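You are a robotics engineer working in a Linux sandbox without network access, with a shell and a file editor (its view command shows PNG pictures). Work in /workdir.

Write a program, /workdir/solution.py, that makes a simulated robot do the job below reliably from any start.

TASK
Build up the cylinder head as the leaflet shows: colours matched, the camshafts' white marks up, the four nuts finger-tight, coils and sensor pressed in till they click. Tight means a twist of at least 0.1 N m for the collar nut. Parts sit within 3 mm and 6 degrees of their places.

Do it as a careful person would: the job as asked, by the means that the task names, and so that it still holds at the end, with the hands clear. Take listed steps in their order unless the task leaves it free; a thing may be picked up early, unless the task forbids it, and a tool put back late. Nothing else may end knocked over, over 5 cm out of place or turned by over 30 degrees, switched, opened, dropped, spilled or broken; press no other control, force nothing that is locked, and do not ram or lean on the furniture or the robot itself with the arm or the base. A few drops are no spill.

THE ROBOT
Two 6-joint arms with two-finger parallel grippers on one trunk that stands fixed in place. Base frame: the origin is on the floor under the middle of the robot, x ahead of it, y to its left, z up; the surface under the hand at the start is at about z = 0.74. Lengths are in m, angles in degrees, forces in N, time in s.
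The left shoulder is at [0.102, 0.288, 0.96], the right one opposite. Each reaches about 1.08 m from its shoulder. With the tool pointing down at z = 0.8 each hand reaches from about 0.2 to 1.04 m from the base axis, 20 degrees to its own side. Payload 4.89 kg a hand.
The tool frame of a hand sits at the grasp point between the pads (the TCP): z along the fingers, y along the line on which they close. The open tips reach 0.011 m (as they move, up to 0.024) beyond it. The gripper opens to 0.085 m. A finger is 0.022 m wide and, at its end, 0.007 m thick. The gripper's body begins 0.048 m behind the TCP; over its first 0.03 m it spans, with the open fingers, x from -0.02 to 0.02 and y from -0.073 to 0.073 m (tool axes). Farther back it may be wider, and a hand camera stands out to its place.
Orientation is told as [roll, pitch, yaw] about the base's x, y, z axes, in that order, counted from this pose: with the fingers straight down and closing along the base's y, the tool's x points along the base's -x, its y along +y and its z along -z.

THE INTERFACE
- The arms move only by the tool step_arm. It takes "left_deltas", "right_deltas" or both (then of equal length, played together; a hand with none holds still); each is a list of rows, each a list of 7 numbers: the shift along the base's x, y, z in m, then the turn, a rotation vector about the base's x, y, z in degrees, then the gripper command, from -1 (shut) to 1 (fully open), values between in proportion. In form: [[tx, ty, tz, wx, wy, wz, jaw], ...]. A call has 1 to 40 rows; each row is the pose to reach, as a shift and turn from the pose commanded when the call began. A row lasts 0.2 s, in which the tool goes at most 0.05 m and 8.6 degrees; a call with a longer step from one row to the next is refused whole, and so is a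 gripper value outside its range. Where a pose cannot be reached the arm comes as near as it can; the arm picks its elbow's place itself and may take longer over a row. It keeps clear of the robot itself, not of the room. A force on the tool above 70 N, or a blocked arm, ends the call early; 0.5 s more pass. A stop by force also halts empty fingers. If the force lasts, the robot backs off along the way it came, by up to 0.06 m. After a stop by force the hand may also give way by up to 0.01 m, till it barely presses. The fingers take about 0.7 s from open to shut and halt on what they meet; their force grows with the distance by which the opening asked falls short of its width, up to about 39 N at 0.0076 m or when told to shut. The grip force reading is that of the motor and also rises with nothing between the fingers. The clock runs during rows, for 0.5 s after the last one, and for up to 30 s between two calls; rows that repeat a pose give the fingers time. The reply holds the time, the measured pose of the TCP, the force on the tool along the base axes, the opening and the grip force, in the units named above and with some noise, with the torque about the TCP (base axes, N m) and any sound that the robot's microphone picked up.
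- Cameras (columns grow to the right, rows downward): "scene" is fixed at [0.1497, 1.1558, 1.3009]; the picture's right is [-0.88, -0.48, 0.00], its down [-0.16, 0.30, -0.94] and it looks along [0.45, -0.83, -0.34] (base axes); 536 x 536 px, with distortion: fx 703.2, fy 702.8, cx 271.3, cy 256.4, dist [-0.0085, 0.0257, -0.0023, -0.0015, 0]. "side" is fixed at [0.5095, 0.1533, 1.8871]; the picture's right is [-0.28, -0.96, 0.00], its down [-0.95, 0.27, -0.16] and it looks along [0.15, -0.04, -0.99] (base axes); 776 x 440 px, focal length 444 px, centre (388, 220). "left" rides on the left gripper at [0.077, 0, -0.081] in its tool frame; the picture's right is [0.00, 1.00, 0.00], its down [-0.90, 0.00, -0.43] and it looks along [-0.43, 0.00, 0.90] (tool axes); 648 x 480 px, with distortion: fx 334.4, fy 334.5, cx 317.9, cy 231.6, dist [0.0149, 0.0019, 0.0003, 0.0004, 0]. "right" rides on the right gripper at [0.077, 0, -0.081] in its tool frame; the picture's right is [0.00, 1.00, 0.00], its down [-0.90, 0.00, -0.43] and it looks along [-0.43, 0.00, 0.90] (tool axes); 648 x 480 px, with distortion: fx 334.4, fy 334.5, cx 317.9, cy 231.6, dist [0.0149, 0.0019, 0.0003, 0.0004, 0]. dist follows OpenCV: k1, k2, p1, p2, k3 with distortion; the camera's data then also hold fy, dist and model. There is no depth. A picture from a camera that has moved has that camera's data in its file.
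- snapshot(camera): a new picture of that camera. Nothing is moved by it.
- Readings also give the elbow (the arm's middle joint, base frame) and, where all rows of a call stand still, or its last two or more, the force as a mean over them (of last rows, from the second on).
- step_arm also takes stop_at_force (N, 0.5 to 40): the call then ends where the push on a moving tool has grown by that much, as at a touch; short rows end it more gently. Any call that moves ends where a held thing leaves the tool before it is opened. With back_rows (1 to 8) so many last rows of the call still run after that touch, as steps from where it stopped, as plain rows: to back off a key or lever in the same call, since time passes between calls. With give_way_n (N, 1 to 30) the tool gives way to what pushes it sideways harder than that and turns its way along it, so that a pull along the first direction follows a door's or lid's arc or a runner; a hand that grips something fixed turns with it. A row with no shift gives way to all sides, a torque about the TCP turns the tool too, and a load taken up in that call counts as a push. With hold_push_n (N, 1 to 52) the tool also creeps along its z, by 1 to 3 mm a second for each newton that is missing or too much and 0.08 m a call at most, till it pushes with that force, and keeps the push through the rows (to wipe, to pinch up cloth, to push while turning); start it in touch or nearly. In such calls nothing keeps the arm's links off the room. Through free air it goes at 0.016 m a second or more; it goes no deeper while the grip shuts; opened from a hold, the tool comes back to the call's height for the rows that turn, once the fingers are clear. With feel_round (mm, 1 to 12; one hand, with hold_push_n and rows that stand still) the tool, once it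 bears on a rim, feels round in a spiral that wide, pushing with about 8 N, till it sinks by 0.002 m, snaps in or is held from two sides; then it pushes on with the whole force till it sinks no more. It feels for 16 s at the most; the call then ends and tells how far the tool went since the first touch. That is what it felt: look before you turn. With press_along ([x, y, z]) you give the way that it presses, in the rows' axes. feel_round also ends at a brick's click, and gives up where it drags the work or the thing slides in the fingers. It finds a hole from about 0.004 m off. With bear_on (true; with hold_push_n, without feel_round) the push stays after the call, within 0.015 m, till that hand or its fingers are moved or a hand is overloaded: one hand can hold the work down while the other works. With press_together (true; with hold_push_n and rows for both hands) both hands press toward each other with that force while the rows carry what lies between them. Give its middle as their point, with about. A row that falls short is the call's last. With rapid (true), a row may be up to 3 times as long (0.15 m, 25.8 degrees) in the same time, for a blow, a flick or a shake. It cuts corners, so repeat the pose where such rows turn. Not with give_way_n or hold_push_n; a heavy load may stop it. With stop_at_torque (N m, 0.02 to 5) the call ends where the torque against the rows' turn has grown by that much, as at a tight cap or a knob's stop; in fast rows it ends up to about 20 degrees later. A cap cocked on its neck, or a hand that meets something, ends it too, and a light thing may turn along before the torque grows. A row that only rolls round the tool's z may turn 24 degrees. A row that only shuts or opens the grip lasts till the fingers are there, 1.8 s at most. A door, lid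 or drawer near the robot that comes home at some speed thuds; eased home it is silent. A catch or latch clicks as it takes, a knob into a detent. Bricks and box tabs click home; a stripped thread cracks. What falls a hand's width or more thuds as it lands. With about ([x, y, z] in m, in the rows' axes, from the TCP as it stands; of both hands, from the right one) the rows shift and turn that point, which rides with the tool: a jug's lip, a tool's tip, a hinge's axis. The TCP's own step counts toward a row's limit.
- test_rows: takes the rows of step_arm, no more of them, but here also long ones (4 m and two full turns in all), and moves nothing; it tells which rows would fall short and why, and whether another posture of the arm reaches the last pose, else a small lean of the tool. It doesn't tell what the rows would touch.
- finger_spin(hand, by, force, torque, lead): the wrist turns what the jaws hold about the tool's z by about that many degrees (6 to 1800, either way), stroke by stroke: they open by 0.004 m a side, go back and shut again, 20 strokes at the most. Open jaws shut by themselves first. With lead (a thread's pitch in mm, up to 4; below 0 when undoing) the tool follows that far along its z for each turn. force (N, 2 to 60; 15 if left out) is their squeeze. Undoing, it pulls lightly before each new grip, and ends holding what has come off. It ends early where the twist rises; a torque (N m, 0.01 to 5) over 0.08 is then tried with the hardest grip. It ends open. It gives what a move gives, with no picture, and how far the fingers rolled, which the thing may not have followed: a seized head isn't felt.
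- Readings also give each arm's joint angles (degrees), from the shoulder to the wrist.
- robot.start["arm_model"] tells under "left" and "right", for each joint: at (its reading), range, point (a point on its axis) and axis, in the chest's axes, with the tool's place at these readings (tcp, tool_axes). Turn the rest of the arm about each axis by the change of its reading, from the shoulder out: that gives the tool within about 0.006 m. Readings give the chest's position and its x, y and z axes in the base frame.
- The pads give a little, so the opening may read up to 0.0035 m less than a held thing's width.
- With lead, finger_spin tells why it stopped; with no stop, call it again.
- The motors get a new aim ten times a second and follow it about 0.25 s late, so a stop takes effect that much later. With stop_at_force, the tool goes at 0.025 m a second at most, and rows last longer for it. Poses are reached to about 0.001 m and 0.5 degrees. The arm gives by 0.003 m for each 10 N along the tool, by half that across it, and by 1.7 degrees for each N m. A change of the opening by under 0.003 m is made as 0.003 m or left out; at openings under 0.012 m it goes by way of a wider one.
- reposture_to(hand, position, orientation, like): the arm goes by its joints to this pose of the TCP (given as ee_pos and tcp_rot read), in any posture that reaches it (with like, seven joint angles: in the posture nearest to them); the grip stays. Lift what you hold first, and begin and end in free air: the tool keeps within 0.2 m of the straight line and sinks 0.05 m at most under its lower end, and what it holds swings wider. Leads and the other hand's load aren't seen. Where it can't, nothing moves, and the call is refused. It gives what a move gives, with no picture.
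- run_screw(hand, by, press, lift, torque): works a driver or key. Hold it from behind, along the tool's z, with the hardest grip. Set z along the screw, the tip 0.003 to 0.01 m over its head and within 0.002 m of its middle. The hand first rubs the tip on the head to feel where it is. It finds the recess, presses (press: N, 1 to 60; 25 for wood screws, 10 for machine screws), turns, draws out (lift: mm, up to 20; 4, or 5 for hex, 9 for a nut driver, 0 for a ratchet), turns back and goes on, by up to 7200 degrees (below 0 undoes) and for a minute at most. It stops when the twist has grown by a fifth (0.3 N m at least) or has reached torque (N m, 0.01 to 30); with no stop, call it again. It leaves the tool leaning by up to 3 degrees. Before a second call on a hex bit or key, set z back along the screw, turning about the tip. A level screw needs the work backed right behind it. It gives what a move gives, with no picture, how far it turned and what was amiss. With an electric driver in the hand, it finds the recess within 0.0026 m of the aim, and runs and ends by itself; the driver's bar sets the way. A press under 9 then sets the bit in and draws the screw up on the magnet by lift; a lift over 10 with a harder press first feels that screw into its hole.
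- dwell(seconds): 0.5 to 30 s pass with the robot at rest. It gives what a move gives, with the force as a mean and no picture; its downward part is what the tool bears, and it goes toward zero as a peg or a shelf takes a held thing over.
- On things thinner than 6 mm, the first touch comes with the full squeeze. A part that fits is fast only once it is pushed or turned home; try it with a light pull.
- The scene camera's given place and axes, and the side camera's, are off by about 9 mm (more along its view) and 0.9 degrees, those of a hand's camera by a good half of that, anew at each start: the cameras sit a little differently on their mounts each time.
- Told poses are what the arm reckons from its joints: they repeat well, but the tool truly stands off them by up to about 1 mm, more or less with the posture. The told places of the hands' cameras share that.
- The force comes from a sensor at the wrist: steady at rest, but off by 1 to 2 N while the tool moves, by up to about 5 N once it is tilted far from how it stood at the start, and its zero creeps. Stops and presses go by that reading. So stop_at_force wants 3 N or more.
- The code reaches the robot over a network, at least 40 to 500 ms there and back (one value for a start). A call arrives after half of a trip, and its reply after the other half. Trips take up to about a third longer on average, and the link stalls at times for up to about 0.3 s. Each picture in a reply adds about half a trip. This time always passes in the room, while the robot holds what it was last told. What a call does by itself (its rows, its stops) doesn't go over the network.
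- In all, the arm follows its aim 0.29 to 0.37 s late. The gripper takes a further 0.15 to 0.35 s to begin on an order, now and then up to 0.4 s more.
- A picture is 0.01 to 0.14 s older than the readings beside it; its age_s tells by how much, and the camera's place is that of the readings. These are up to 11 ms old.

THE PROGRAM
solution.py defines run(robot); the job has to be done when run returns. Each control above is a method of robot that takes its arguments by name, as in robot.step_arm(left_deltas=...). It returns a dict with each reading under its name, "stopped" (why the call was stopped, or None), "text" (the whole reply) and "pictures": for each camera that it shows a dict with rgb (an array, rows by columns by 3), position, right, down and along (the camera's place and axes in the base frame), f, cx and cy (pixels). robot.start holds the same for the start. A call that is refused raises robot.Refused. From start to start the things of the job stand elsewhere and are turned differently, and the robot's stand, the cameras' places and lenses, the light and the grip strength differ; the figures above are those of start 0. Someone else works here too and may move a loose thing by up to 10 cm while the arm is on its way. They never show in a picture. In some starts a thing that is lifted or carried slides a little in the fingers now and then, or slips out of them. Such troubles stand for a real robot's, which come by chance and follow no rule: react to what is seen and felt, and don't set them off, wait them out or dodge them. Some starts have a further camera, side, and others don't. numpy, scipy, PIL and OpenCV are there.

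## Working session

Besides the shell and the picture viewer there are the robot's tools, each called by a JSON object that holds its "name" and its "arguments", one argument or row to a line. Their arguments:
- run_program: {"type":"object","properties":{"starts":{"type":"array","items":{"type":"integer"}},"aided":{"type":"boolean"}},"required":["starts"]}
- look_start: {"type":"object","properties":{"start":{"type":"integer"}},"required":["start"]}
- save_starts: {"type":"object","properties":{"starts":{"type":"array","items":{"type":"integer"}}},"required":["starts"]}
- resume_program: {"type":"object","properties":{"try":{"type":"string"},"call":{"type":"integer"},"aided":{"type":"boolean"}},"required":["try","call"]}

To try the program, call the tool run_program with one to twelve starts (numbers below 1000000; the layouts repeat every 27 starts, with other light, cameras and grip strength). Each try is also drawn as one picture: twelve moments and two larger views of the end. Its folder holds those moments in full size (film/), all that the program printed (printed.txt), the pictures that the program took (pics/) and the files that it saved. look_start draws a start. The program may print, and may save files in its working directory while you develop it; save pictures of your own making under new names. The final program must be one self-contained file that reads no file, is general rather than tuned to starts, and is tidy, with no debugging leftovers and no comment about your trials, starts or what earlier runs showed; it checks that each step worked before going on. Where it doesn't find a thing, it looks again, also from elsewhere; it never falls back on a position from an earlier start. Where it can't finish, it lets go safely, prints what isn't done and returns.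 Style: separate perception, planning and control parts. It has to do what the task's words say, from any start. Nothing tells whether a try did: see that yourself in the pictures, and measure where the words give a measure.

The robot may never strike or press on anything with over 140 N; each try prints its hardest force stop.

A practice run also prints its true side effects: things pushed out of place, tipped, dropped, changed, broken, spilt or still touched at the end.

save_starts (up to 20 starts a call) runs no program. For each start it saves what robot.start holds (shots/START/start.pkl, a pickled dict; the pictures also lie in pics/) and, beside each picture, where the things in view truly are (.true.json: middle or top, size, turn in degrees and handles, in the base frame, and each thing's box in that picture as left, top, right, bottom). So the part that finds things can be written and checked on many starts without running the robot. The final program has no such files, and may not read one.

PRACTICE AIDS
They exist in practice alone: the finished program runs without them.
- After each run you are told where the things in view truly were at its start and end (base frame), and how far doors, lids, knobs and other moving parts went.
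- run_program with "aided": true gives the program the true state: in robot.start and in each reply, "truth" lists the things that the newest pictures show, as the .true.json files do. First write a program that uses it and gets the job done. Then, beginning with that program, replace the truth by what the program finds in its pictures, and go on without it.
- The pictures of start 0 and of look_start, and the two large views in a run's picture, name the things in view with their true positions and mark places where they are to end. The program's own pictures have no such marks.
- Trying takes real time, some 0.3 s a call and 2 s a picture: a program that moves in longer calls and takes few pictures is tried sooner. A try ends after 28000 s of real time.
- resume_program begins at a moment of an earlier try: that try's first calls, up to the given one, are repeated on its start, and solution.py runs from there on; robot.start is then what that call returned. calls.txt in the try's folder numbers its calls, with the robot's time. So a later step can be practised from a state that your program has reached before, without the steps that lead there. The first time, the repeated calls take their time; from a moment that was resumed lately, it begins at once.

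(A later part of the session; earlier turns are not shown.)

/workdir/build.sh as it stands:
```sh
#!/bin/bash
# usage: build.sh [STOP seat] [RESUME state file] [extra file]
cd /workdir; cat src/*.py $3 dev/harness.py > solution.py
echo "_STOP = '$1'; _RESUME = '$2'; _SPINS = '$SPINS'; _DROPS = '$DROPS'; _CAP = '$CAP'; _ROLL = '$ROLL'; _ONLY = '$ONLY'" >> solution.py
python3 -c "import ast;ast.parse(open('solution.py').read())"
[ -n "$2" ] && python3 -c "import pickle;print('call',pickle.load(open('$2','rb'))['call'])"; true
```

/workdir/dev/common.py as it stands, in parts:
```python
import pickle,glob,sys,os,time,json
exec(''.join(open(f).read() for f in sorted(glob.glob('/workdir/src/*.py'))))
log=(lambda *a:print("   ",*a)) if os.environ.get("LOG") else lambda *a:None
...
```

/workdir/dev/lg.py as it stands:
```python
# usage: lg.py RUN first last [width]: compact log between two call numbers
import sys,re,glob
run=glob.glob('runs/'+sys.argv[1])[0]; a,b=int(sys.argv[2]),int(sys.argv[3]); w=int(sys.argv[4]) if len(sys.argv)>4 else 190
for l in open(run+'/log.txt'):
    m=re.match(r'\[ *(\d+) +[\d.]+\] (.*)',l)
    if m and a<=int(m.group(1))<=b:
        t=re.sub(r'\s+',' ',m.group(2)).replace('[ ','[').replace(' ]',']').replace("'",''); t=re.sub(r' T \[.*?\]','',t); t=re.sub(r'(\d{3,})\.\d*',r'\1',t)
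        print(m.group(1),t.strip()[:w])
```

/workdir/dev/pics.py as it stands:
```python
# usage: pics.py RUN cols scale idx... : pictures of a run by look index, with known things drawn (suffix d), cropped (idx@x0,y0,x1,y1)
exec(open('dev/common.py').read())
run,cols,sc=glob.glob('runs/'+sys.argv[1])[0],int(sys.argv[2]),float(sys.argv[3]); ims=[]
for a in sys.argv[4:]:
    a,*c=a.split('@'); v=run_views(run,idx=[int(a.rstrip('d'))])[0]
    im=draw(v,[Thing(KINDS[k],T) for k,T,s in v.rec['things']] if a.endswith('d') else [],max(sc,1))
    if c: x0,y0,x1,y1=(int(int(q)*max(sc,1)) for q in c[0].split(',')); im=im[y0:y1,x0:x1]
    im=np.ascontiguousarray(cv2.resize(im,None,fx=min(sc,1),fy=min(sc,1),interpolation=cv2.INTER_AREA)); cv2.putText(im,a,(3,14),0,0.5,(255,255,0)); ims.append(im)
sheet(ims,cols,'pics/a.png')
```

```bash
cd /workdir; (python3 dev/t_plan.py $(seq 0 2 26) > /tmp/p_a.txt &  python3 dev/t_plan.py $(seq 1 2 25) > /tmp/p_b.txt; wait) ; cat /tmp/p_a.txt /tmp/p_b.txt | sort -n | python3 -c "
import sys,re
for l in sys.stdin:
    w=l.split(); c=[float(x) for x in re.findall(r'[lr](\d+\.\d)\(',l)]
    print(w[0],w[1]+'s','+',l.count('+'),'max',max(c+[0]),[x for x in w if 'NONE' in x or x.count('+')>1],end=' | ')
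"
```

```text
0 13s + 0 max 4.2 [] | 1 38s + 4 max 3.8 [] | 2 18s + 3 max 4.3 [] | 3 32s + 3 max 4.3 [] | 4 40s + 3 max 4.6 [] | 5 19s + 1 max 4.1 [] | 6 15s + 0 max 4.4 [] | 7 29s + 3 max 4.7 [] | 8 16s + 1 max 4.6 [] | 9 19s + 2 max 4.7 [] | 10 38s + 4 max 4.1 [] | 11 24s + 2 max 3.7 [] | 12 26s + 3 max 3.9 [] | 13 13s + 1 max 3.0 [] | 14 36s + 4 max 6.7 [] | 15 37s + 2 max 12.0 [] | 16 32s + 4 max 3.8 [] | 17 45s + 3 max 8.0 [] | 18 28s + 3 max 6.6 [] | 19 28s + 3 max 5.1 [] | 20 50s + 5 max 5.1 [] | 21 50s + 8 max 4.6 [] | 22 16s + 2 max 4.2 [] | 23 40s + 2 max 7.6 [] | 24 27s + 3 max 3.3 [] | 25 52s + 6 max 18.1 [] | 26 34s + 3 max 4.7 [] | 
```

```bash
cd /workdir; cat /tmp/p_a.txt /tmp/p_b.txt | grep -E "^(15|25|17|23|14|18) " | cut -c1-400; mkdir -p /tmp/old && rm -rf /tmp/old/* && cp -r dev /tmp/old/ && cp -r /tmp/src_bak_021 /tmp/old/src && sed -i "s#/workdir/src/#/tmp/old/src/#" /tmp/old/dev/common.py && cd /tmp/old && mkdir pics && echo OLD && (python3 dev/t_plan.py 15 17 & python3 dev/t_plan.py 25 23; wait) | cut -c1-400
```

```text
14 36 bc:l1.9(10>16)+Cl3.4(5>5) n4:r6.7(46>46)+l0.3(0>0) ss:r1.3(1>0)+l3.8(53>37) c2:l5.0(3>3)+l3.1(56>30)
18 28 bc:l0.6(1>5)+r2.2(17>16) n4:l6.6(46>46)+l0.6(0>0) ss:r3.8(55>37) c1:r4.4(43>45) c2:r2.1(16>15)+l3.4(56>30)
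15 37 b2:r12.0(36>36)+l1.9(0>0) ss:r3.3(25>25)+r3.3(60>30)
17 45 n4:r2.5(24>24)+l0.1(0>0) ss:r1.4(0>0)+r3.1(60>30) c1:r4.5(44>45) c2:l8.0(18>3)+l3.3(49>37)
23 40 bc:l3.5(1>0) b2:r3.5(12>12)+r1.5(0>0) ss:l3.6(59>30) c1:r4.6(42>45) c2:r7.6(30>3)+l3.1(56>30)
25 52 r4:l4.0(26>24)+l0.4(0>0) bc:l2.1(16>16)+r3.3(5>7) rc:l2.5(18>24)+Cl2.4(16>16) ss:l18.1(36>0)+l3.3(60>30) c1:r3.1(28>28)+l3.0(56>30) c2:r2.7(27>28)+l3.0(56>30)
OLD
15 31 b2:r11.7(36>36)+l1.9(0>0) ss:r3.2(25>25)+l3.8(53>37)
25 43 r4:l4.0(26>24)+l0.4(0>0) bc:l2.1(16>16)+r3.3(5>7) rc:l2.5(18>24)+Cl2.4(16>16) ss:l18.1(36>0)+l3.3(60>30) c1:r3.5(21>15)+r3.1(56>30) c2:r6.1(15>15)+r3.0(56>30)
17 33 n4:r2.3(12>12)+l0.1(0>0) ss:r1.2(0>0)+r3.4(60>30) c1:r4.5(44>45) c2:l8.2(18>3)+l3.2(56>30)
23 33 bc:l3.5(1>0) b2:r3.5(12>12)+l1.9(0>0) ss:l3.6(59>30) c1:r4.6(42>45) c2:r7.6(30>3)+l3.1(56>30)
```

```bash
cd /workdir; CAP=4200 ./build.sh
```

```text
(no output)
```

{"name": "run_program", "arguments": {
  "starts": [152,154,157,147,159,160,161,179,178,177,172,176]
}}

```text
start 152: the program ran to its end; ended at 1745 s after 521 calls; force stops 0; side effects: none; picture: runs/023_start152/film.png
truly, at the start (base frame, m): red-dot tappet middle [0.432, 0.04, 0.752], turned 175.0 degrees; red-dot tappet middle [0.322, -0.084, 0.752], turned 158.0 degrees; red-dot tappet middle [0.326, -0.233, 0.752], turned 49.0 degrees; red-dot tappet middle [0.33, 0.053, 0.752], turned 80.0 degrees; red-band camshaft middle [0.504, 0.042, 0.771], turned -90.0 degrees; blue-dot tappet middle [0.371, -0.002, 0.752], turned -90.0 degrees; blue-dot tappet middle [0.699, 0.03, 0.752], turned -78.0 degrees; blue-dot tappet middle [0.309, 0.112, 0.752], turned -77.0 degrees; blue-dot tappet middle [0.383, 0.179, 0.752],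 turned -63.0 degrees; blue-band camshaft middle [0.576, 0.042, 0.771], turned -90.0 degrees; bearing bridge middle [0.434, -0.435, 0.75], turned 74.0 degrees; bearing bridge middle [0.468, -0.64, 0.75], turned -117.0 degrees; collar nut middle [0.352, -0.666, 0.747], turned -88.0 degrees; collar nut middle [0.311, -0.513, 0.747], turned 48.0 degrees; collar nut middle [0.643, -0.301, 0.747], turned -152.0 degrees; collar nut middle [0.472, -0.363, 0.747], turned 166.0 degrees
truly, at the end (base frame, m): red-dot tappet middle [0.429, -0.197, 0.803], turned -160.0 degrees; red-dot tappet middle [0.429, -0.287, 0.803], turned 27.0 degrees; red-dot tappet middle [0.429, -0.163, 0.803], turned 12.0 degrees; red-dot tappet middle [0.429, -0.253, 0.803], turned 98.0 degrees; red-band camshaft middle [0.429, -0.233, 0.829], turned -90.0 degrees; blue-dot tappet middle [0.501, -0.163, 0.803], turned -118.0 degrees; blue-dot tappet middle [0.501, -0.287, 0.803], turned 169.0 degrees; blue-dot tappet middle [0.501, -0.197, 0.803], turned -74.0 degrees; blue-dot tappet middle [0.501, -0.253, 0.803], turned -51.0 degrees; blue-band camshaft middle [0.501, -0.233, 0.829], turned -90.0 degrees; bearing bridge middle [0.466, -0.135, 0.839], turned 90.0 degrees; bearing bridge middle [0.465, -0.315, 0.839], turned -90.0 degrees; collar nut middle [0.525, -0.315, 0.856], turned -26.0 degrees; collar nut middle [0.405, -0.315, 0.856], turned 56.0 degrees; collar nut middle [0.405, -0.135, 0.856], turned -154.0 degrees; collar nut middle [0.525, -0.135, 0.856], turned -87.0 degrees
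The cylinder head is built up.

start 154: the program ran to its end; ended at 1919 s after 561 calls; force stops 0; side effects: none; picture: runs/023_start154/film.png
truly, at the start (base frame, m): red-dot tappet middle [0.751, 0.247, 0.752], turned 63.0 degrees; red-dot tappet middle [0.722, 0.151, 0.752], turned -73.0 degrees; red-dot tappet middle [0.709, -0.038, 0.752], turned -90.0 degrees; red-dot tappet middle [0.682, -0.111, 0.752], turned -58.0 degrees; red-band camshaft middle [0.867, 0.246, 0.771], turned -88.0 degrees; blue-dot tappet middle [0.698, 0.045, 0.752], turned 65.0 degrees; blue-dot tappet middle [0.687, 0.208, 0.752], turned -178.0 degrees; blue-dot tappet middle [0.745, 0.337, 0.752], turned -53.0 degrees; blue-dot tappet middle [0.671, -0.206, 0.752], turned 174.0 degrees; blue-band camshaft middle [0.939, 0.249, 0.771], turned -88.0 degrees; bearing bridge middle [0.971, -0.005, 0.75], turned -121.0 degrees; bearing bridge middle [0.785, -0.412, 0.75], turned 85.0 degrees; collar nut middle [0.756, -0.178, 0.747], turned -3.0 degrees; collar nut middle [0.687, -0.466, 0.747], turned 41.0 degrees; collar nut middle [0.757, -0.269, 0.747], turned -21.0 degrees; collar nut middle [0.717, -0.26, 0.747], turned 63.0 degrees
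truly, at the end (base frame, m): red-dot tappet middle [0.779, -0.053, 0.803], turned -1.0 degrees; red-dot tappet middle [0.779, 0.003, 0.803], turned -54.0 degrees; red-dot tappet middle [0.779, 0.037, 0.803], turned -1.0 degrees; red-dot tappet middle [0.779, -0.087, 0.803], turned 9.0 degrees; red-band camshaft middle [0.779, -0.033, 0.829], turned -90.0 degrees; blue-dot tappet middle [0.851, 0.037, 0.803], turned -10.0 degrees; blue-dot tappet middle [0.851, -0.087, 0.803], turned -129.0 degrees; blue-dot tappet middle [0.851, -0.053, 0.803], turned -123.0 degrees; blue-dot tappet middle [0.851, 0.003, 0.803], turned -129.0 degrees; blue-band camshaft middle [0.851, -0.034, 0.829], turned -90.0 degrees; bearing bridge middle [0.815, -0.115, 0.839], turned -90.0 degrees; bearing bridge middle [0.815, 0.065, 0.839], turned 90.0 degrees; collar nut middle [0.875, 0.065, 0.856], turned 65.0 degrees; collar nut middle [0.755, -0.115, 0.856], turned -4.0 degrees; collar nut middle [0.755, 0.065, 0.856], turned -23.0 degrees; collar nut middle [0.875, -0.115, 0.856], turned 63.0 degrees
The cylinder head is built up.

start 157: the program ran to its end; ended at 1802 s after 561 calls; force stops 0; side effects: none; picture: runs/023_start157/film.png
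truly, at the start (base frame, m): red-dot tappet middle [0.588, 0.263, 0.752], turned 27.0 degrees; red-dot tappet middle [0.563, 0.035, 0.752], turned -119.0 degrees; red-dot tappet middle [0.541, 0.314, 0.752], turned 17.0 degrees; red-dot tappet middle [0.58, 0.402, 0.752], turned -95.0 degrees; red-band camshaft middle [0.778, 0.303, 0.771], turned -104.0 degrees; blue-dot tappet middle [0.605, 0.209, 0.752], turned -113.0 degrees; blue-dot tappet middle [0.661, 0.215, 0.752], turned -49.0 degrees; blue-dot tappet middle [0.644, 0.294, 0.752], turned -88.0 degrees; blue-dot tappet middle [0.552, 0.093, 0.752], turned -107.0 degrees; blue-band camshaft middle [0.9, 0.242, 0.759], turned 81.0 degrees; bearing bridge middle [0.86, -0.033, 0.75], turned -158.0 degrees; bearing bridge middle [0.906, -0.35, 0.75], turned -179.0 degrees; collar nut middle [0.676, -0.368, 0.747], turned -135.0 degrees; collar nut middle [0.567, -0.385, 0.747], turned 25.0 degrees; collar nut middle [0.879, -0.186, 0.747], turned -73.0 degrees; collar nut middle [0.763, -0.39, 0.747], turned 128.0 degrees
truly, at the end (base frame, m): red-dot tappet middle [0.679, -0.037, 0.803], turned -62.0 degrees; red-dot tappet middle [0.679, 0.087, 0.803], turned 180.0 degrees; red-dot tappet middle [0.679, 0.053, 0.803], turned -42.0 degrees; red-dot tappet middle [0.679, -0.003, 0.803], turned -167.0 degrees; red-band camshaft middle [0.679, 0.017, 0.829], turned -90.0 degrees; blue-dot tappet middle [0.751, -0.037, 0.803], turned 167.0 degrees; blue-dot tappet middle [0.751, 0.053, 0.803], turned -118.0 degrees; blue-dot tappet middle [0.751, -0.003, 0.803], turned -150.0 degrees; blue-dot tappet middle [0.751, 0.087, 0.803], turned 179.0 degrees; blue-band camshaft middle [0.751, 0.017, 0.829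], turned -90.0 degrees; bearing bridge middle [0.715, 0.115, 0.839], turned -90.0 degrees; bearing bridge middle [0.716, -0.065, 0.839], turned -90.0 degrees; collar nut middle [0.655, 0.115, 0.856], turned -137.0 degrees; collar nut middle [0.775, -0.065, 0.856], turned 36.0 degrees; collar nut middle [0.775, 0.115, 0.856], turned -38.0 degrees; collar nut middle [0.655, -0.065, 0.856], turned -108.0 degrees
The cylinder head is built up.

start 147: the program ran to its end; ended at 1724 s after 541 calls; force stops 0; side effects: none; picture: runs/023_start147/film.png
truly, at the start (base frame, m): red-dot tappet middle [0.911, -0.012, 0.752], turned 169.0 degrees; red-dot tappet middle [0.673, 0.271, 0.752], turned -6.0 degrees; red-dot tappet middle [0.661, 0.154, 0.752], turned -166.0 degrees; red-dot tappet middle [0.621, 0.256, 0.752], turned -29.0 degrees; red-band camshaft middle [0.804, 0.242, 0.771], turned -90.0 degrees; blue-dot tappet middle [0.712, 0.365, 0.752], turned -20.0 degrees; blue-dot tappet middle [0.967, 0.049, 0.752], turned -32.0 degrees; blue-dot tappet middle [0.936, -0.073, 0.752], turned 135.0 degrees; blue-dot tappet middle [0.957, 0.189, 0.752], turned -50.0 degrees; blue-band camshaft middle [0.876, 0.242, 0.771], turned -90.0 degrees; bearing bridge middle [0.629, 0.017, 0.75], turned 11.0 degrees; bearing bridge middle [0.645, -0.44, 0.75], turned 83.0 degrees; collar nut middle [0.632, -0.128, 0.747], turned -66.0 degrees; collar nut middle [0.749, -0.197, 0.747], turned 30.0 degrees; collar nut middle [0.827, -0.236, 0.747], turned -172.0 degrees; collar nut middle [0.622, -0.202, 0.747], turned -113.0 degrees
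truly, at the end (base frame, m): red-dot tappet middle [0.729, 0.037, 0.803], turned -117.0 degrees; red-dot tappet middle [0.729, 0.003, 0.803], turned -75.0 degrees; red-dot tappet middle [0.729, -0.087, 0.803], turned 114.0 degrees; red-dot tappet middle [0.729, -0.053, 0.803], turned -89.0 degrees; red-band camshaft middle [0.729, -0.033, 0.829], turned -90.0 degrees; blue-dot tappet middle [0.801, 0.003, 0.803], turned -123.0 degrees; blue-dot tappet middle [0.801, -0.053, 0.803], turned -62.0 degrees; blue-dot tappet middle [0.801, 0.037, 0.803], turned -138.0 degrees; blue-dot tappet middle [0.801, -0.087, 0.803], turned -135.0 degrees; blue-band camshaft middle [0.801, -0.033, 0.829], turned -90.0 degrees; bearing bridge middle [0.764, 0.065, 0.839], turned 90.0 degrees; bearing bridge middle [0.765, -0.115, 0.839], turned 90.0 degrees; collar nut middle [0.825, 0.065, 0.856], turned -39.0 degrees; collar nut middle [0.705, 0.065, 0.856], turned -17.0 degrees; collar nut middle [0.825, -0.115, 0.856], turned -173.0 degrees; collar nut middle [0.705, -0.115, 0.856], turned -122.0 degrees
The cylinder head is built up.

start 159: the program ran to its end; ended at 1668 s after 490 calls; force stops 0; side effects: none; picture: runs/023_start159/film.png
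truly, at the start (base frame, m): red-dot tappet middle [0.591, 0.109, 0.752], turned 178.0 degrees; red-dot tappet middle [0.561, 0.257, 0.752], turned -144.0 degrees; red-dot tappet middle [0.608, -0.27, 0.752], turned 178.0 degrees; red-dot tappet middle [0.538, 0.021, 0.752], turned 39.0 degrees; red-band camshaft middle [0.751, 0.15, 0.771], turned -91.0 degrees; blue-dot tappet middle [0.566, -0.089, 0.752], turned -39.0 degrees; blue-dot tappet middle [0.655, 0.059, 0.752], turned -72.0 degrees; blue-dot tappet middle [0.531, -0.038, 0.752], turned -176.0 degrees; blue-dot tappet middle [0.555, -0.261, 0.752], turned -89.0 degrees; blue-band camshaft middle [0.899, 0.071, 0.759], turned -87.0 degrees; bearing bridge middle [0.844, -0.344, 0.75], turned -70.0 degrees; bearing bridge middle [0.854, -0.137, 0.75], turned -175.0 degrees; collar nut middle [0.533, -0.448, 0.747], turned -56.0 degrees; collar nut middle [0.618, -0.484, 0.747], turned -126.0 degrees; collar nut middle [0.741, -0.34, 0.747], turned 154.0 degrees; collar nut middle [0.655, -0.292, 0.747], turned -93.0 degrees
truly, at the end (base frame, m): red-dot tappet middle [0.679, -0.097, 0.803], turned -155.0 degrees; red-dot tappet middle [0.679, -0.153, 0.803], turned -120.0 degrees; red-dot tappet middle [0.679, -0.063, 0.803], turned -95.0 degrees; red-dot tappet middle [0.679, -0.187, 0.803], turned 97.0 degrees; red-band camshaft middle [0.679, -0.133, 0.829], turned -90.0 degrees; blue-dot tappet middle [0.751, -0.063, 0.803], turned 34.0 degrees; blue-dot tappet middle [0.751, -0.187, 0.803], turned -14.0 degrees; blue-dot tappet middle [0.751, -0.097, 0.803], turned -144.0 degrees; blue-dot tappet middle [0.751, -0.153, 0.803], turned -32.0 degrees; blue-band camshaft middle [0.751, -0.133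, 0.829], turned -90.0 degrees; bearing bridge middle [0.715, -0.215, 0.839], turned -90.0 degrees; bearing bridge middle [0.716, -0.035, 0.839], turned 90.0 degrees; collar nut middle [0.775, -0.215, 0.856], turned -23.0 degrees; collar nut middle [0.655, -0.215, 0.856], turned -122.0 degrees; collar nut middle [0.655, -0.035, 0.856], turned 150.0 degrees; collar nut middle [0.775, -0.035, 0.856], turned -23.0 degrees
The cylinder head is built up.

start 160: the program ran to its end; ended at 2205 s after 661 calls; force stops 0; side effects: none; picture: runs/023_start160/film.png
truly, at the start (base frame, m): red-dot tappet middle [0.611, 0.01, 0.752], turned -36.0 degrees; red-dot tappet middle [0.656, 0.06, 0.752], turned 140.0 degrees; red-dot tappet middle [0.707, -0.034, 0.752], turned -9.0 degrees; red-dot tappet middle [0.996, 0.019, 0.752], turned 13.0 degrees; red-band camshaft middle [1.006, 0.194, 0.759], turned 84.0 degrees; blue-dot tappet middle [0.729, 0.316, 0.752], turned 109.0 degrees; blue-dot tappet middle [0.663, 0.157, 0.752], turned 100.0 degrees; blue-dot tappet middle [0.617, 0.291, 0.752], turned 151.0 degrees; blue-dot tappet middle [0.615, -0.138, 0.752], turned 37.0 degrees; blue-band camshaft middle [0.805, 0.39, 0.758], turned 171.0 degrees; bearing bridge middle [0.865, -0.205, 0.75], turned -90.0 degrees; bearing bridge middle [0.737, -0.24, 0.75], turned 1.0 degrees; collar nut middle [0.655, -0.42, 0.747], turned -153.0 degrees; collar nut middle [0.667, -0.17, 0.747], turned -80.0 degrees; collar nut middle [0.604, -0.217, 0.747], turned 136.0 degrees; collar nut middle [0.963, -0.261, 0.747], turned -162.0 degrees
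truly, at the end (base frame, m): red-dot tappet middle [0.779, 0.003, 0.803], turned -75.0 degrees; red-dot tappet middle [0.779, -0.087, 0.803], turned 75.0 degrees; red-dot tappet middle [0.779, 0.037, 0.803], turned -101.0 degrees; red-dot tappet middle [0.779, -0.053, 0.803], turned -3.0 degrees; red-band camshaft middle [0.779, -0.034, 0.829], turned -90.0 degrees; blue-dot tappet middle [0.851, 0.003, 0.803], turned 54.0 degrees; blue-dot tappet middle [0.851, -0.087, 0.803], turned 160.0 degrees; blue-dot tappet middle [0.851, -0.053, 0.803], turned 164.0 degrees; blue-dot tappet middle [0.851, 0.037, 0.803], turned -12.0 degrees; blue-band camshaft middle [0.851, -0.033, 0.829], turned -90.0 degrees; bearing bridge middle [0.815, 0.064, 0.839], turned -90.0 degrees; bearing bridge middle [0.816, -0.115, 0.839], turned -90.0 degrees; collar nut middle [0.755, -0.115, 0.856], turned -153.0 degrees; collar nut middle [0.875, 0.065, 0.856], turned -55.0 degrees; collar nut middle [0.875, -0.115, 0.856], turned 125.0 degrees; collar nut middle [0.755, 0.065, 0.856], turned -137.0 degrees
The cylinder head is built up.

start 161: the program ran to its end; ended at 76 s after 26 calls; force stops 0; side effects: none; picture: runs/023_start161/film.png
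truly, at the start (base frame, m): red-dot tappet middle [0.503, 0.147, 0.752], turned -74.0 degrees; red-dot tappet middle [0.646, 0.148, 0.752], turned -150.0 degrees; red-dot tappet middle [0.489, 0.203, 0.752], turned 82.0 degrees; red-dot tappet middle [0.488, 0.004, 0.752], turned -44.0 degrees; red-band camshaft middle [0.746, 0.24, 0.771], turned -94.0 degrees; blue-dot tappet middle [0.573, 0.265, 0.752], turned 75.0 degrees; blue-dot tappet middle [0.804, 0.056, 0.752], turned -129.0 degrees; blue-dot tappet middle [0.515, 0.335, 0.752], turned -72.0 degrees; blue-dot tappet middle [0.613, 0.348, 0.752], turned 50.0 degrees; blue-band camshaft middle [0.818, 0.235, 0.771], turned -94.0 degrees; bearing bridge middle [0.803, -0.132, 0.75], turned 177.0 degrees; bearing bridge middle [0.554, -0.008, 0.75], turned -16.0 degrees; collar nut middle [0.849, 0.001, 0.747], turned -18.0 degrees; collar nut middle [0.789, -0.444, 0.747], turned 178.0 degrees; collar nut middle [0.854, -0.421, 0.747], turned 33.0 degrees; collar nut middle [0.501, -0.273, 0.747], turned -36.0 degrees
truly, at the end (base frame, m): red-dot tappet middle [0.503, 0.147, 0.752], turned -74.0 degrees; red-dot tappet middle [0.646, 0.148, 0.752], turned -150.0 degrees; red-dot tappet middle [0.489, 0.203, 0.752], turned 82.0 degrees; red-dot tappet middle [0.488, 0.004, 0.752], turned -44.0 degrees; red-band camshaft middle [0.746, 0.24, 0.771], turned -94.0 degrees; blue-dot tappet middle [0.573, 0.265, 0.752], turned 75.0 degrees; blue-dot tappet middle [0.804, 0.056, 0.752], turned -129.0 degrees; blue-dot tappet middle [0.515, 0.335, 0.752], turned -72.0 degrees; blue-dot tappet middle [0.613, 0.348, 0.752], turned 50.0 degrees; blue-band camshaft middle [0.818, 0.235, 0.771], turned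 -94.0 degrees; bearing bridge middle [0.803, -0.132, 0.75], turned 177.0 degrees; bearing bridge middle [0.554, -0.008, 0.75], turned -16.0 degrees; collar nut middle [0.849, 0.001, 0.747], turned -18.0 degrees; collar nut middle [0.789, -0.444, 0.747], turned 178.0 degrees; collar nut middle [0.854, -0.421, 0.747], turned 33.0 degrees; collar nut middle [0.501, -0.273, 0.747], turned -36.0 degrees
Stopped: the cylinder head was not found.
Not done: blue tappet 1, blue tappet 2, blue tappet 3, blue tappet 4, red tappet 1, red tappet 2, red tappet 3, red tappet 4, blue camshaft, red camshaft, bridge 1, bridge 2, nut 1, nut 2, nut 3, nut 4, sensor, coil 1, coil 2

start 179: the program ran to its end; ended at 1802 s after 542 calls; force stops 0; side effects: none; picture: runs/023_start179/film.png
truly, at the start (base frame, m): red-dot tappet middle [0.432, 0.04, 0.752], turned 175.0 degrees; red-dot tappet middle [0.322, -0.084, 0.752], turned 158.0 degrees; red-dot tappet middle [0.326, -0.233, 0.752], turned 49.0 degrees; red-dot tappet middle [0.33, 0.053, 0.752], turned 80.0 degrees; red-band camshaft middle [0.504, 0.042, 0.771], turned -90.0 degrees; blue-dot tappet middle [0.371, -0.002, 0.752], turned -90.0 degrees; blue-dot tappet middle [0.699, 0.03, 0.752], turned -78.0 degrees; blue-dot tappet middle [0.309, 0.112, 0.752], turned -77.0 degrees; blue-dot tappet middle [0.383, 0.179, 0.752], turned -63.0 degrees; blue-band camshaft middle [0.576, 0.042, 0.771], turned -90.0 degrees; bearing bridge middle [0.434, -0.435, 0.75], turned 74.0 degrees; bearing bridge middle [0.468, -0.64, 0.75], turned -117.0 degrees; collar nut middle [0.352, -0.666, 0.747], turned -88.0 degrees; collar nut middle [0.311, -0.513, 0.747], turned 48.0 degrees; collar nut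 middle [0.643, -0.301, 0.747], turned -152.0 degrees; collar nut middle [0.472, -0.363, 0.747], turned 166.0 degrees
truly, at the end (base frame, m): red-dot tappet middle [0.429, -0.197, 0.803], turned -160.0 degrees; red-dot tappet middle [0.429, -0.287, 0.803], turned 39.0 degrees; red-dot tappet middle [0.429, -0.163, 0.803], turned 2.0 degrees; red-dot tappet middle [0.429, -0.253, 0.803], turned 93.0 degrees; red-band camshaft middle [0.429, -0.233, 0.829], turned -90.0 degrees; blue-dot tappet middle [0.501, -0.163, 0.803], turned -40.0 degrees; blue-dot tappet middle [0.501, -0.287, 0.803], turned 168.0 degrees; blue-dot tappet middle [0.501, -0.197, 0.803], turned -72.0 degrees; blue-dot tappet middle [0.501, -0.253, 0.803], turned -57.0 degrees; blue-band camshaft middle [0.501, -0.233, 0.829], turned -90.0 degrees; bearing bridge middle [0.466, -0.135, 0.839], turned 90.0 degrees; bearing bridge middle [0.465, -0.315, 0.839], turned -90.0 degrees; collar nut middle [0.525, -0.315, 0.856], turned -25.0 degrees; collar nut middle [0.405, -0.315, 0.856], turned -83.0 degrees; collar nut middle [0.405, -0.135, 0.856], turned -154.0 degrees; collar nut middle [0.525, -0.135, 0.856], turned -87.0 degrees
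The cylinder head is built up.

start 178: the program ran to its end; ended at 1747 s after 512 calls; force stops 0; side effects: none; picture: runs/023_start178/film.png
truly, at the start (base frame, m): red-dot tappet middle [0.573, 0.107, 0.752], turned 75.0 degrees; red-dot tappet middle [0.63, 0.179, 0.752], turned -104.0 degrees; red-dot tappet middle [0.54, 0.205, 0.752], turned -50.0 degrees; red-dot tappet middle [0.62, -0.136, 0.752], turned -66.0 degrees; red-band camshaft middle [0.584, 0.454, 0.759], turned -131.0 degrees; blue-dot tappet middle [0.555, 0.299, 0.752], turned 159.0 degrees; blue-dot tappet middle [0.952, 0.12, 0.752], turned -42.0 degrees; blue-dot tappet middle [0.844, 0.106, 0.752], turned -76.0 degrees; blue-dot tappet middle [0.553, -0.075, 0.752], turned 140.0 degrees; blue-band camshaft middle [0.817, 0.304, 0.771], turned -99.0 degrees; bearing bridge middle [0.673, -0.195, 0.75], turned -97.0 degrees; bearing bridge middle [0.818, -0.382, 0.75], turned 101.0 degrees; collar nut middle [0.841, 0.042, 0.747], turned 130.0 degrees; collar nut middle [0.545, -0.23, 0.747], turned 91.0 degrees; collar nut middle [0.895, -0.177, 0.747], turned 20.0 degrees; collar nut middle [0.605, -0.051, 0.747], turned 112.0 degrees
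truly, at the end (base frame, m): red-dot tappet middle [0.679, 0.087, 0.803], turned 0.0 degrees; red-dot tappet middle [0.679, -0.037, 0.803], turned -174.0 degrees; red-dot tappet middle [0.679, -0.003, 0.803], turned -93.0 degrees; red-dot tappet middle [0.679, 0.053, 0.803], turned -76.0 degrees; red-band camshaft middle [0.679, 0.017, 0.829], turned -90.0 degrees; blue-dot tappet middle [0.751, -0.003, 0.803], turned 107.0 degrees; blue-dot tappet middle [0.751, 0.053, 0.803], turned -94.0 degrees; blue-dot tappet middle [0.751, 0.087, 0.803], turned -154.0 degrees; blue-dot tappet middle [0.751, -0.037, 0.803], turned 78.0 degrees; blue-band camshaft middle [0.751, 0.017, 0.829], turned -90.0 degrees; bearing bridge middle [0.715, 0.115, 0.839], turned -90.0 degrees; bearing bridge middle [0.716, -0.065, 0.839], turned -90.0 degrees; collar nut middle [0.775, 0.115, 0.856], turned 125.0 degrees; collar nut middle [0.655, -0.065, 0.856], turned 100.0 degrees; collar nut middle [0.775, -0.065, 0.856], turned 36.0 degrees; collar nut middle [0.655, 0.115, 0.856], turned -125.0 degrees
The cylinder head is built up.

start 177: the program ran to its end; ended at 2217 s after 597 calls; force stops 0; side effects: none; picture: runs/023_start177/film.png
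truly, at the start (base frame, m): red-dot tappet middle [0.645, 0.299, 0.752], turned 101.0 degrees; red-dot tappet middle [0.705, 0.147, 0.752], turned -136.0 degrees; red-dot tappet middle [0.616, 0.15, 0.752], turned -60.0 degrees; red-dot tappet middle [0.695, -0.033, 0.752], turned -172.0 degrees; red-band camshaft middle [0.745, 0.308, 0.759], turned 81.0 degrees; blue-dot tappet middle [0.66, 0.223, 0.752], turned -90.0 degrees; blue-dot tappet middle [0.639, 0.367, 0.752], turned 144.0 degrees; blue-dot tappet middle [1.005, 0.338, 0.752], turned 11.0 degrees; blue-dot tappet middle [0.681, 0.088, 0.752], turned 147.0 degrees; blue-band camshaft middle [0.926, 0.292, 0.771], turned -90.0 degrees; bearing bridge middle [0.951, 0.005, 0.75], turned -16.0 degrees; bearing bridge middle [0.663, -0.178, 0.75], turned 13.0 degrees; collar nut middle [0.72, -0.092, 0.747], turned 45.0 degrees; collar nut middle [0.632, -0.013, 0.747], turned 131.0 degrees; collar nut middle [0.737, -0.333, 0.747], turned 121.0 degrees; collar nut middle [0.862, -0.304, 0.747], turned -9.0 degrees
truly, at the end (base frame, m): red-dot tappet middle [0.779, -0.003, 0.803], turned 36.0 degrees; red-dot tappet middle [0.779, -0.037, 0.803], turned 124.0 degrees; red-dot tappet middle [0.779, 0.053, 0.803], turned -105.0 degrees; red-dot tappet middle [0.779, 0.087, 0.803], turned 114.0 degrees; red-band camshaft middle [0.779, 0.017, 0.829], turned -90.0 degrees; blue-dot tappet middle [0.851, -0.037, 0.803], turned -34.0 degrees; blue-dot tappet middle [0.851, -0.003, 0.803], turned 68.0 degrees; blue-dot tappet middle [0.851, 0.053, 0.803], turned -52.0 degrees; blue-dot tappet middle [0.851, 0.087, 0.803], turned 73.0 degrees; blue-band camshaft middle [0.851, 0.017, 0.829], turned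 -90.0 degrees; bearing bridge middle [0.815, -0.065, 0.839], turned 90.0 degrees; bearing bridge middle [0.815, 0.115, 0.839], turned 90.0 degrees; collar nut middle [0.875, 0.115, 0.856], turned 152.0 degrees; collar nut middle [0.755, 0.115, 0.856], turned 116.0 degrees; collar nut middle [0.755, -0.065, 0.856], turned 105.0 degrees; collar nut middle [0.875, -0.065, 0.856], turned 4.0 degrees
The cylinder head is built up.

start 172: the program ran to its end; ended at 1761 s after 514 calls; force stops 0; side effects: none; picture: runs/023_start172/film.png
truly, at the start (base frame, m): red-dot tappet middle [0.638, -0.138, 0.752], turned -131.0 degrees; red-dot tappet middle [0.592, -0.33, 0.752], turned 116.0 degrees; red-dot tappet middle [0.524, -0.346, 0.752], turned -35.0 degrees; red-dot tappet middle [0.662, -0.389, 0.752], turned 66.0 degrees; red-band camshaft middle [0.819, -0.4, 0.771], turned -136.0 degrees; blue-dot tappet middle [0.829, -0.26, 0.752], turned 165.0 degrees; blue-dot tappet middle [0.692, -0.197, 0.752], turned 84.0 degrees; blue-dot tappet middle [0.752, -0.553, 0.752], turned -133.0 degrees; blue-dot tappet middle [0.741, -0.606, 0.752], turned 132.0 degrees; blue-band camshaft middle [0.749, -0.239, 0.759], turned 42.0 degrees; bearing bridge middle [0.393, -0.522, 0.75], turned -61.0 degrees; bearing bridge middle [0.537, -0.722, 0.75], turned -73.0 degrees; collar nut middle [0.689, -0.553, 0.747], turned -96.0 degrees; collar nut middle [0.287, -0.786, 0.747], turned 54.0 degrees; collar nut middle [0.468, -0.418, 0.747], turned -48.0 degrees; collar nut middle [0.193, -0.621, 0.747], turned 14.0 degrees
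truly, at the end (base frame, m): red-dot tappet middle [0.514, -0.518, 0.803], turned -132.0 degrees; red-dot tappet middle [0.553, -0.478, 0.803], turned 130.0 degrees; red-dot tappet middle [0.489, -0.542, 0.803], turned 9.0 degrees; red-dot tappet middle [0.577, -0.454, 0.803], turned 119.0 degrees; red-band camshaft middle [0.528, -0.503, 0.829], turned -135.0 degrees; blue-dot tappet middle [0.564, -0.569, 0.803], turned -180.0 degrees; blue-dot tappet middle [0.604, -0.529, 0.803], turned 89.0 degrees; blue-dot tappet middle [0.628, -0.505, 0.803], turned -76.0 degrees; blue-dot tappet middle [0.54, -0.592, 0.803], turned -152.0 degrees; blue-band camshaft middle [0.579, -0.554, 0.829], turned -135.0 degrees; bearing bridge middle [0.623, -0.46, 0.839], turned 45.0 degrees; bearing bridge middle [0.496, -0.587, 0.839], turned -135.0 degrees; collar nut middle [0.665, -0.502, 0.856], turned -85.0 degrees; collar nut middle [0.538, -0.629, 0.856], turned 111.0 degrees; collar nut middle [0.58, -0.417, 0.856], turned -63.0 degrees; collar nut middle [0.453, -0.544, 0.856], turned 42.0 degrees
The cylinder head is built up.

start 176: the program ran to its end; ended at 2036 s after 550 calls; force stops 0; side effects: none; picture: runs/023_start176/film.png
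truly, at the start (base frame, m): red-dot tappet middle [0.611, 0.288, 0.752], turned -168.0 degrees; red-dot tappet middle [0.699, 0.405, 0.752], turned -15.0 degrees; red-dot tappet middle [0.669, 0.361, 0.752], turned -97.0 degrees; red-dot tappet middle [0.782, -0.151, 0.752], turned 98.0 degrees; red-band camshaft middle [0.834, 0.284, 0.771], turned -86.0 degrees; blue-dot tappet middle [0.72, 0.292, 0.752], turned -49.0 degrees; blue-dot tappet middle [0.676, 0.085, 0.752], turned -18.0 degrees; blue-dot tappet middle [0.666, 0.154, 0.752], turned 79.0 degrees; blue-dot tappet middle [0.719, 0.188, 0.752], turned -43.0 degrees; blue-band camshaft middle [0.987, 0.24, 0.759], turned 80.0 degrees; bearing bridge middle [0.927, -0.102, 0.75], turned 104.0 degrees; bearing bridge middle [0.878, -0.207, 0.75], turned -81.0 degrees; collar nut middle [0.721, -0.239, 0.747], turned -28.0 degrees; collar nut middle [0.682, -0.254, 0.747], turned 20.0 degrees; collar nut middle [0.698, -0.049, 0.747], turned 132.0 degrees; collar nut middle [1.112, -0.323, 0.747], turned 71.0 degrees
truly, at the end (base frame, m): red-dot tappet middle [0.779, -0.037, 0.803], turned 99.0 degrees; red-dot tappet middle [0.779, -0.003, 0.803], turned -84.0 degrees; red-dot tappet middle [0.779, 0.053, 0.803], turned -163.0 degrees; red-dot tappet middle [0.779, 0.087, 0.803], turned 174.0 degrees; red-band camshaft middle [0.779, 0.016, 0.829], turned -90.0 degrees; blue-dot tappet middle [0.851, -0.003, 0.803], turned -113.0 degrees; blue-dot tappet middle [0.851, 0.087, 0.803], turned -89.0 degrees; blue-dot tappet middle [0.851, -0.037, 0.803], turned 93.0 degrees; blue-dot tappet middle [0.851, 0.053, 0.803], turned -105.0 degrees; blue-band camshaft middle [0.851, 0.016, 0.829],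 turned -90.0 degrees; bearing bridge middle [0.815, 0.115, 0.839], turned 90.0 degrees; bearing bridge middle [0.815, -0.065, 0.839], turned -90.0 degrees; collar nut middle [0.755, 0.115, 0.856], turned -18.0 degrees; collar nut middle [0.875, -0.065, 0.856], turned 14.0 degrees; collar nut middle [0.875, 0.115, 0.856], turned -84.0 degrees; collar nut middle [0.755, -0.065, 0.856], turned 73.0 degrees
The cylinder head is built up.
```

```bash
cd /workdir; cat src/34_head.py; cat src/32_tints.py; python3 dev/lg.py 023_start161 0 30 150 | head -40; python3 dev/pics.py 023_start161 3 0.66 0 1 2 3 4 5
```

```text
def label_strips(view, hue, level):
    """Middle, direction and length of each strip of this hue that may be one of the head's labels."""
    hues, saturation = hue_and_saturation(view.rgb)
    mask = (np.abs(wrap(hues - hue)) < 22) & (saturation > 0.38)
    pieces = [view.on_level(pixels, level)[:, :2] for pixels in blobs(mask, 12)]
    joined = [np.vstack([a, b]) for i, a in enumerate(pieces) for b in pieces[:i]
              if np.linalg.norm(a.mean(0) - b.mean(0)) < 0.12]
    strips = []
    for points in pieces + joined:
        middle, (length, width), angle = cv2.minAreaRect(np.float32(points / MM))
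        if length < width:
            length, width, angle = width, length, angle + 90
        if 110 < length < 175 and width < 24:
            strips.append((np.r_[middle, level / MM] * MM, angle, length))
    return strips


def level_moves(T):
    """The poses that lie shifted from T and turned about the vertical."""
    return lambda x: pose(T[:3, 3] + x[:3] * MM, turn(EZ, x[3]) @ T[:3, :3])


def find_head(view, level):
    """The head's pose from its blue and red labels, or None. level is about the deck's height."""
    fits = []
    for blue, blue_angle, _ in label_strips(view, 222, level):
        for red, red_angle, _ in label_strips(view, 358, level):
            scale = 2 * LABEL_Y * MM / np.linalg.norm(blue - red)
            yaw = heading(blue - red) - 90
            if 0.8 < scale < 1.25 and all(abs(wrap(2 * (angle - yaw))) < 24 for angle in (blue_angle, red_angle)):
                guess = pose(view.eye + scale * ((blue + red) / 2 - view.eye), turn(EZ, yaw))
                fits.append(Fit([view], HEAD, level_moves(guess), (10, 10, 10, 5), (5, 4, 3, 2)))
    return max((fit for fit in fits if fit.quality > 0.3), key=lambda fit: fit.support, default=None)


def white_balance(views, head):
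    """The colour gains under which the head's deck looks grey."""
    spots = place(head, DECK_SPOTS)
    colours = np.concatenate([view.sample(view.project(spots), view.raw)[view.shows(spots, moved(HEAD.solids, head))]
                              for view in views]).astype(float)
    colours = colours[(colours.max(1) < 245) & (colours.min(1) > 30)]
    if len(colours) < 5:
        return np.ones(3)
    return np.median(colours.mean(1, keepdims=True) / colours, axis=0)


def calibrate(views, mount, head):
    """The camera's true place on the hand and the head's pose, from views of the head out of many directions."""
    seen = []
    for view in views:
        start = find_head(view, head[2, 3])
        start = start.pose if start else head
        fit = Fit([view], HEAD, lambda x: start @ small_move(x), (8, 8, 8, 2, 2, 2), (5, 3, 2))
        if fit.quality > 0.45 and fit.support > 120:
            seen.append(Match(view, HEAD, fit.pose, 2))
    if len(seen) < 4:
        return None
    head_of = level_moves(head)

    def errors_of(x):
        return np.concatenate([match.errors(head_of(x[6:]), match.view.tool @ mount @ small_move(x)) for match in seen])

    x, weights = np.zeros(10), np.concatenate([match.weights for match in seen])
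    for scale in (30.0, 4.0, 1.5, 0.9):
        x = robust_solve(errors_of, weights, (8, 8, 8, 1, 1, 1, 20, 20, 20, 5), x, scale, 2)
    if np.median(np.abs(errors_of(x))) > 0.6:
        return None
    return mount @ small_move(x), head_of(x[6:])


# ======================================================================================
# PERCEPTION: tints, the head and the cameras' calibration
# ======================================================================================

def hue_and_saturation(rgb):
    hsv = cv2.cvtColor(np.asarray(rgb, np.float32).reshape(-1, 1, 3), cv2.COLOR_RGB2HSV).reshape(rgb.shape)
    return hsv[..., 0], hsv[..., 1] * hsv[..., 2] / (hsv[..., 2] + 12.0)


def disc(diameter):
    size = 2 * int(diameter / 2) + 1
    return cv2.getStructuringElement(cv2.MORPH_ELLIPSE, (size, size))


def tint_masks(rgb, pixel_size):
    """Which pixels have each of the tints by which things are noticed."""
    hue, saturation = hue_and_saturation(cv2.GaussianBlur(rgb, (0, 0), 0.7))
    value = rgb.max(-1)

    def near(middle, width, least):
        return (np.abs(wrap(hue - middle)) < width) & (saturation > least)

    bench = near(160, 32, 0.065) & (saturation < 0.34)
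    around = cv2.morphologyEx(value, cv2.MORPH_CLOSE, disc(min(13 * MM / pixel_size, 41)))
    return {"red": near(354, 21, 0.17), "blue": near(220, 20, 0.22), "green": near(135, 24, 0.36),
            "brass": near(54, 14, 0.15), "wood": near(35, 22, 0.06), "grey": ~bench & (saturation < 0.2),
            "white": (saturation < 0.16) & (value > 0.66 * np.percentile(value, 99)) & ~bench,
            "hole": value < 0.68 * around, "bench": bench}


def blobs(mask, least=6):
    """The pixel lists of a mask's connected regions."""
    _, labels, stats, _ = cv2.connectedComponentsWithStats(mask.astype(np.uint8))
    found = []
    for label in np.flatnonzero(stats[1:, 4] >= least) + 1:
        left, top, width, height = stats[label, :4]
        rows, columns = np.nonzero(labels[top:top + height, left:left + width] == label)
        found.append(np.stack([columns + left, rows + top], -1).astype(float))
    return found


1 . l 15 [328 689 1180] [-0.2 -0.2 45.1] F [0.3 -0.3 -0.5] w 85.3 0.0
2 . r 15 [328 -689 1180] [0.1 -0.2 -44.8] F [0.2 -0.2 -0.2] w 85.3 0.1
3 . r 23 [706 -33.8 1139] [-2.7 13.7 79.5] F [0. -0.2 0.9] w 85.3 0.2
4 . look right 0
5 . r 12 [555 -404 1140] [-1.2 14. 39.8] F [0.2 0.1 1.] w 85.3 0.1
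6 . look right 1
7 . r 16 [328 -688 1180] [0.2 -0.1 -45.1] F [0.1 0.4 -0.5] w 85.3 0.2
8 . l 12 [565 419 1140] [0.1 14. 0.1] F [0.5 -0.1 0.] w 85.3 0.0
9 . look left 2
10 . l 16 [456 -116 1140] [1.2 13.8 -39.9] F [0.1 -0.1 0.] w 85.3 0.1
11 . look left 3
12 . l 22 [328 689 1180] [0.1 0. 45.1] F [-0.2 -0.1 -0.5] w 85.3 0.1
13 . r 29 [873 -352 1138] [-3.6 13.5 119] F [0.2 -0.6 0.] w 85.3 0.0
14 . r 1 [873 -352 1139] [-3.7 13.5 119] F [-0.1 -0.6 0.1] w 85.3 0.1
15 . look right 4
16 . r 29 [328 -688 1180] [0. 0.1 -45.] F [0.6 0.1 0.] w 85.3 0.1
17 . l 29 [871 351 1139] [3.5 13.5 -119] F [-0.5 0.6 0.1] w 85.3 0.0
18 . l 1 [872 351 1139] [3.6 13.5 -119] F [-1.2 0.2 -0.1] w 85.3 0.0
19 . look left 5
20 . l 29 [328 688 1180] [-0.1 0.1 44.9] F [0. 0. -0.4] w 85.3 0.1
21 . r 5 [255 -616 1140] [1. 14. -40.2] F [0.3 0.3 -0.5] w 85.3 0.0
22 . look right 6
23 . r 4 [329 -688 1180] [0. 0.1 -45.] F [-0.1 -0.1 -0.7] w 85.3 0.0
24 . l 5 [256 616 1140] [-1.3 14. 39.8] F [0.8 -0.2 -0.5] w 85.3 0.1
25 . look left 7
25 TROUBLE the cylinder head was not found
25 Traceback (most recent call last):
26 . l 4 [329 689 1180] [-0.1 0.2 44.9] F [-0.7 0.3 -0.8] w 85.3 0.0
26 real time 42 cpu 1
```

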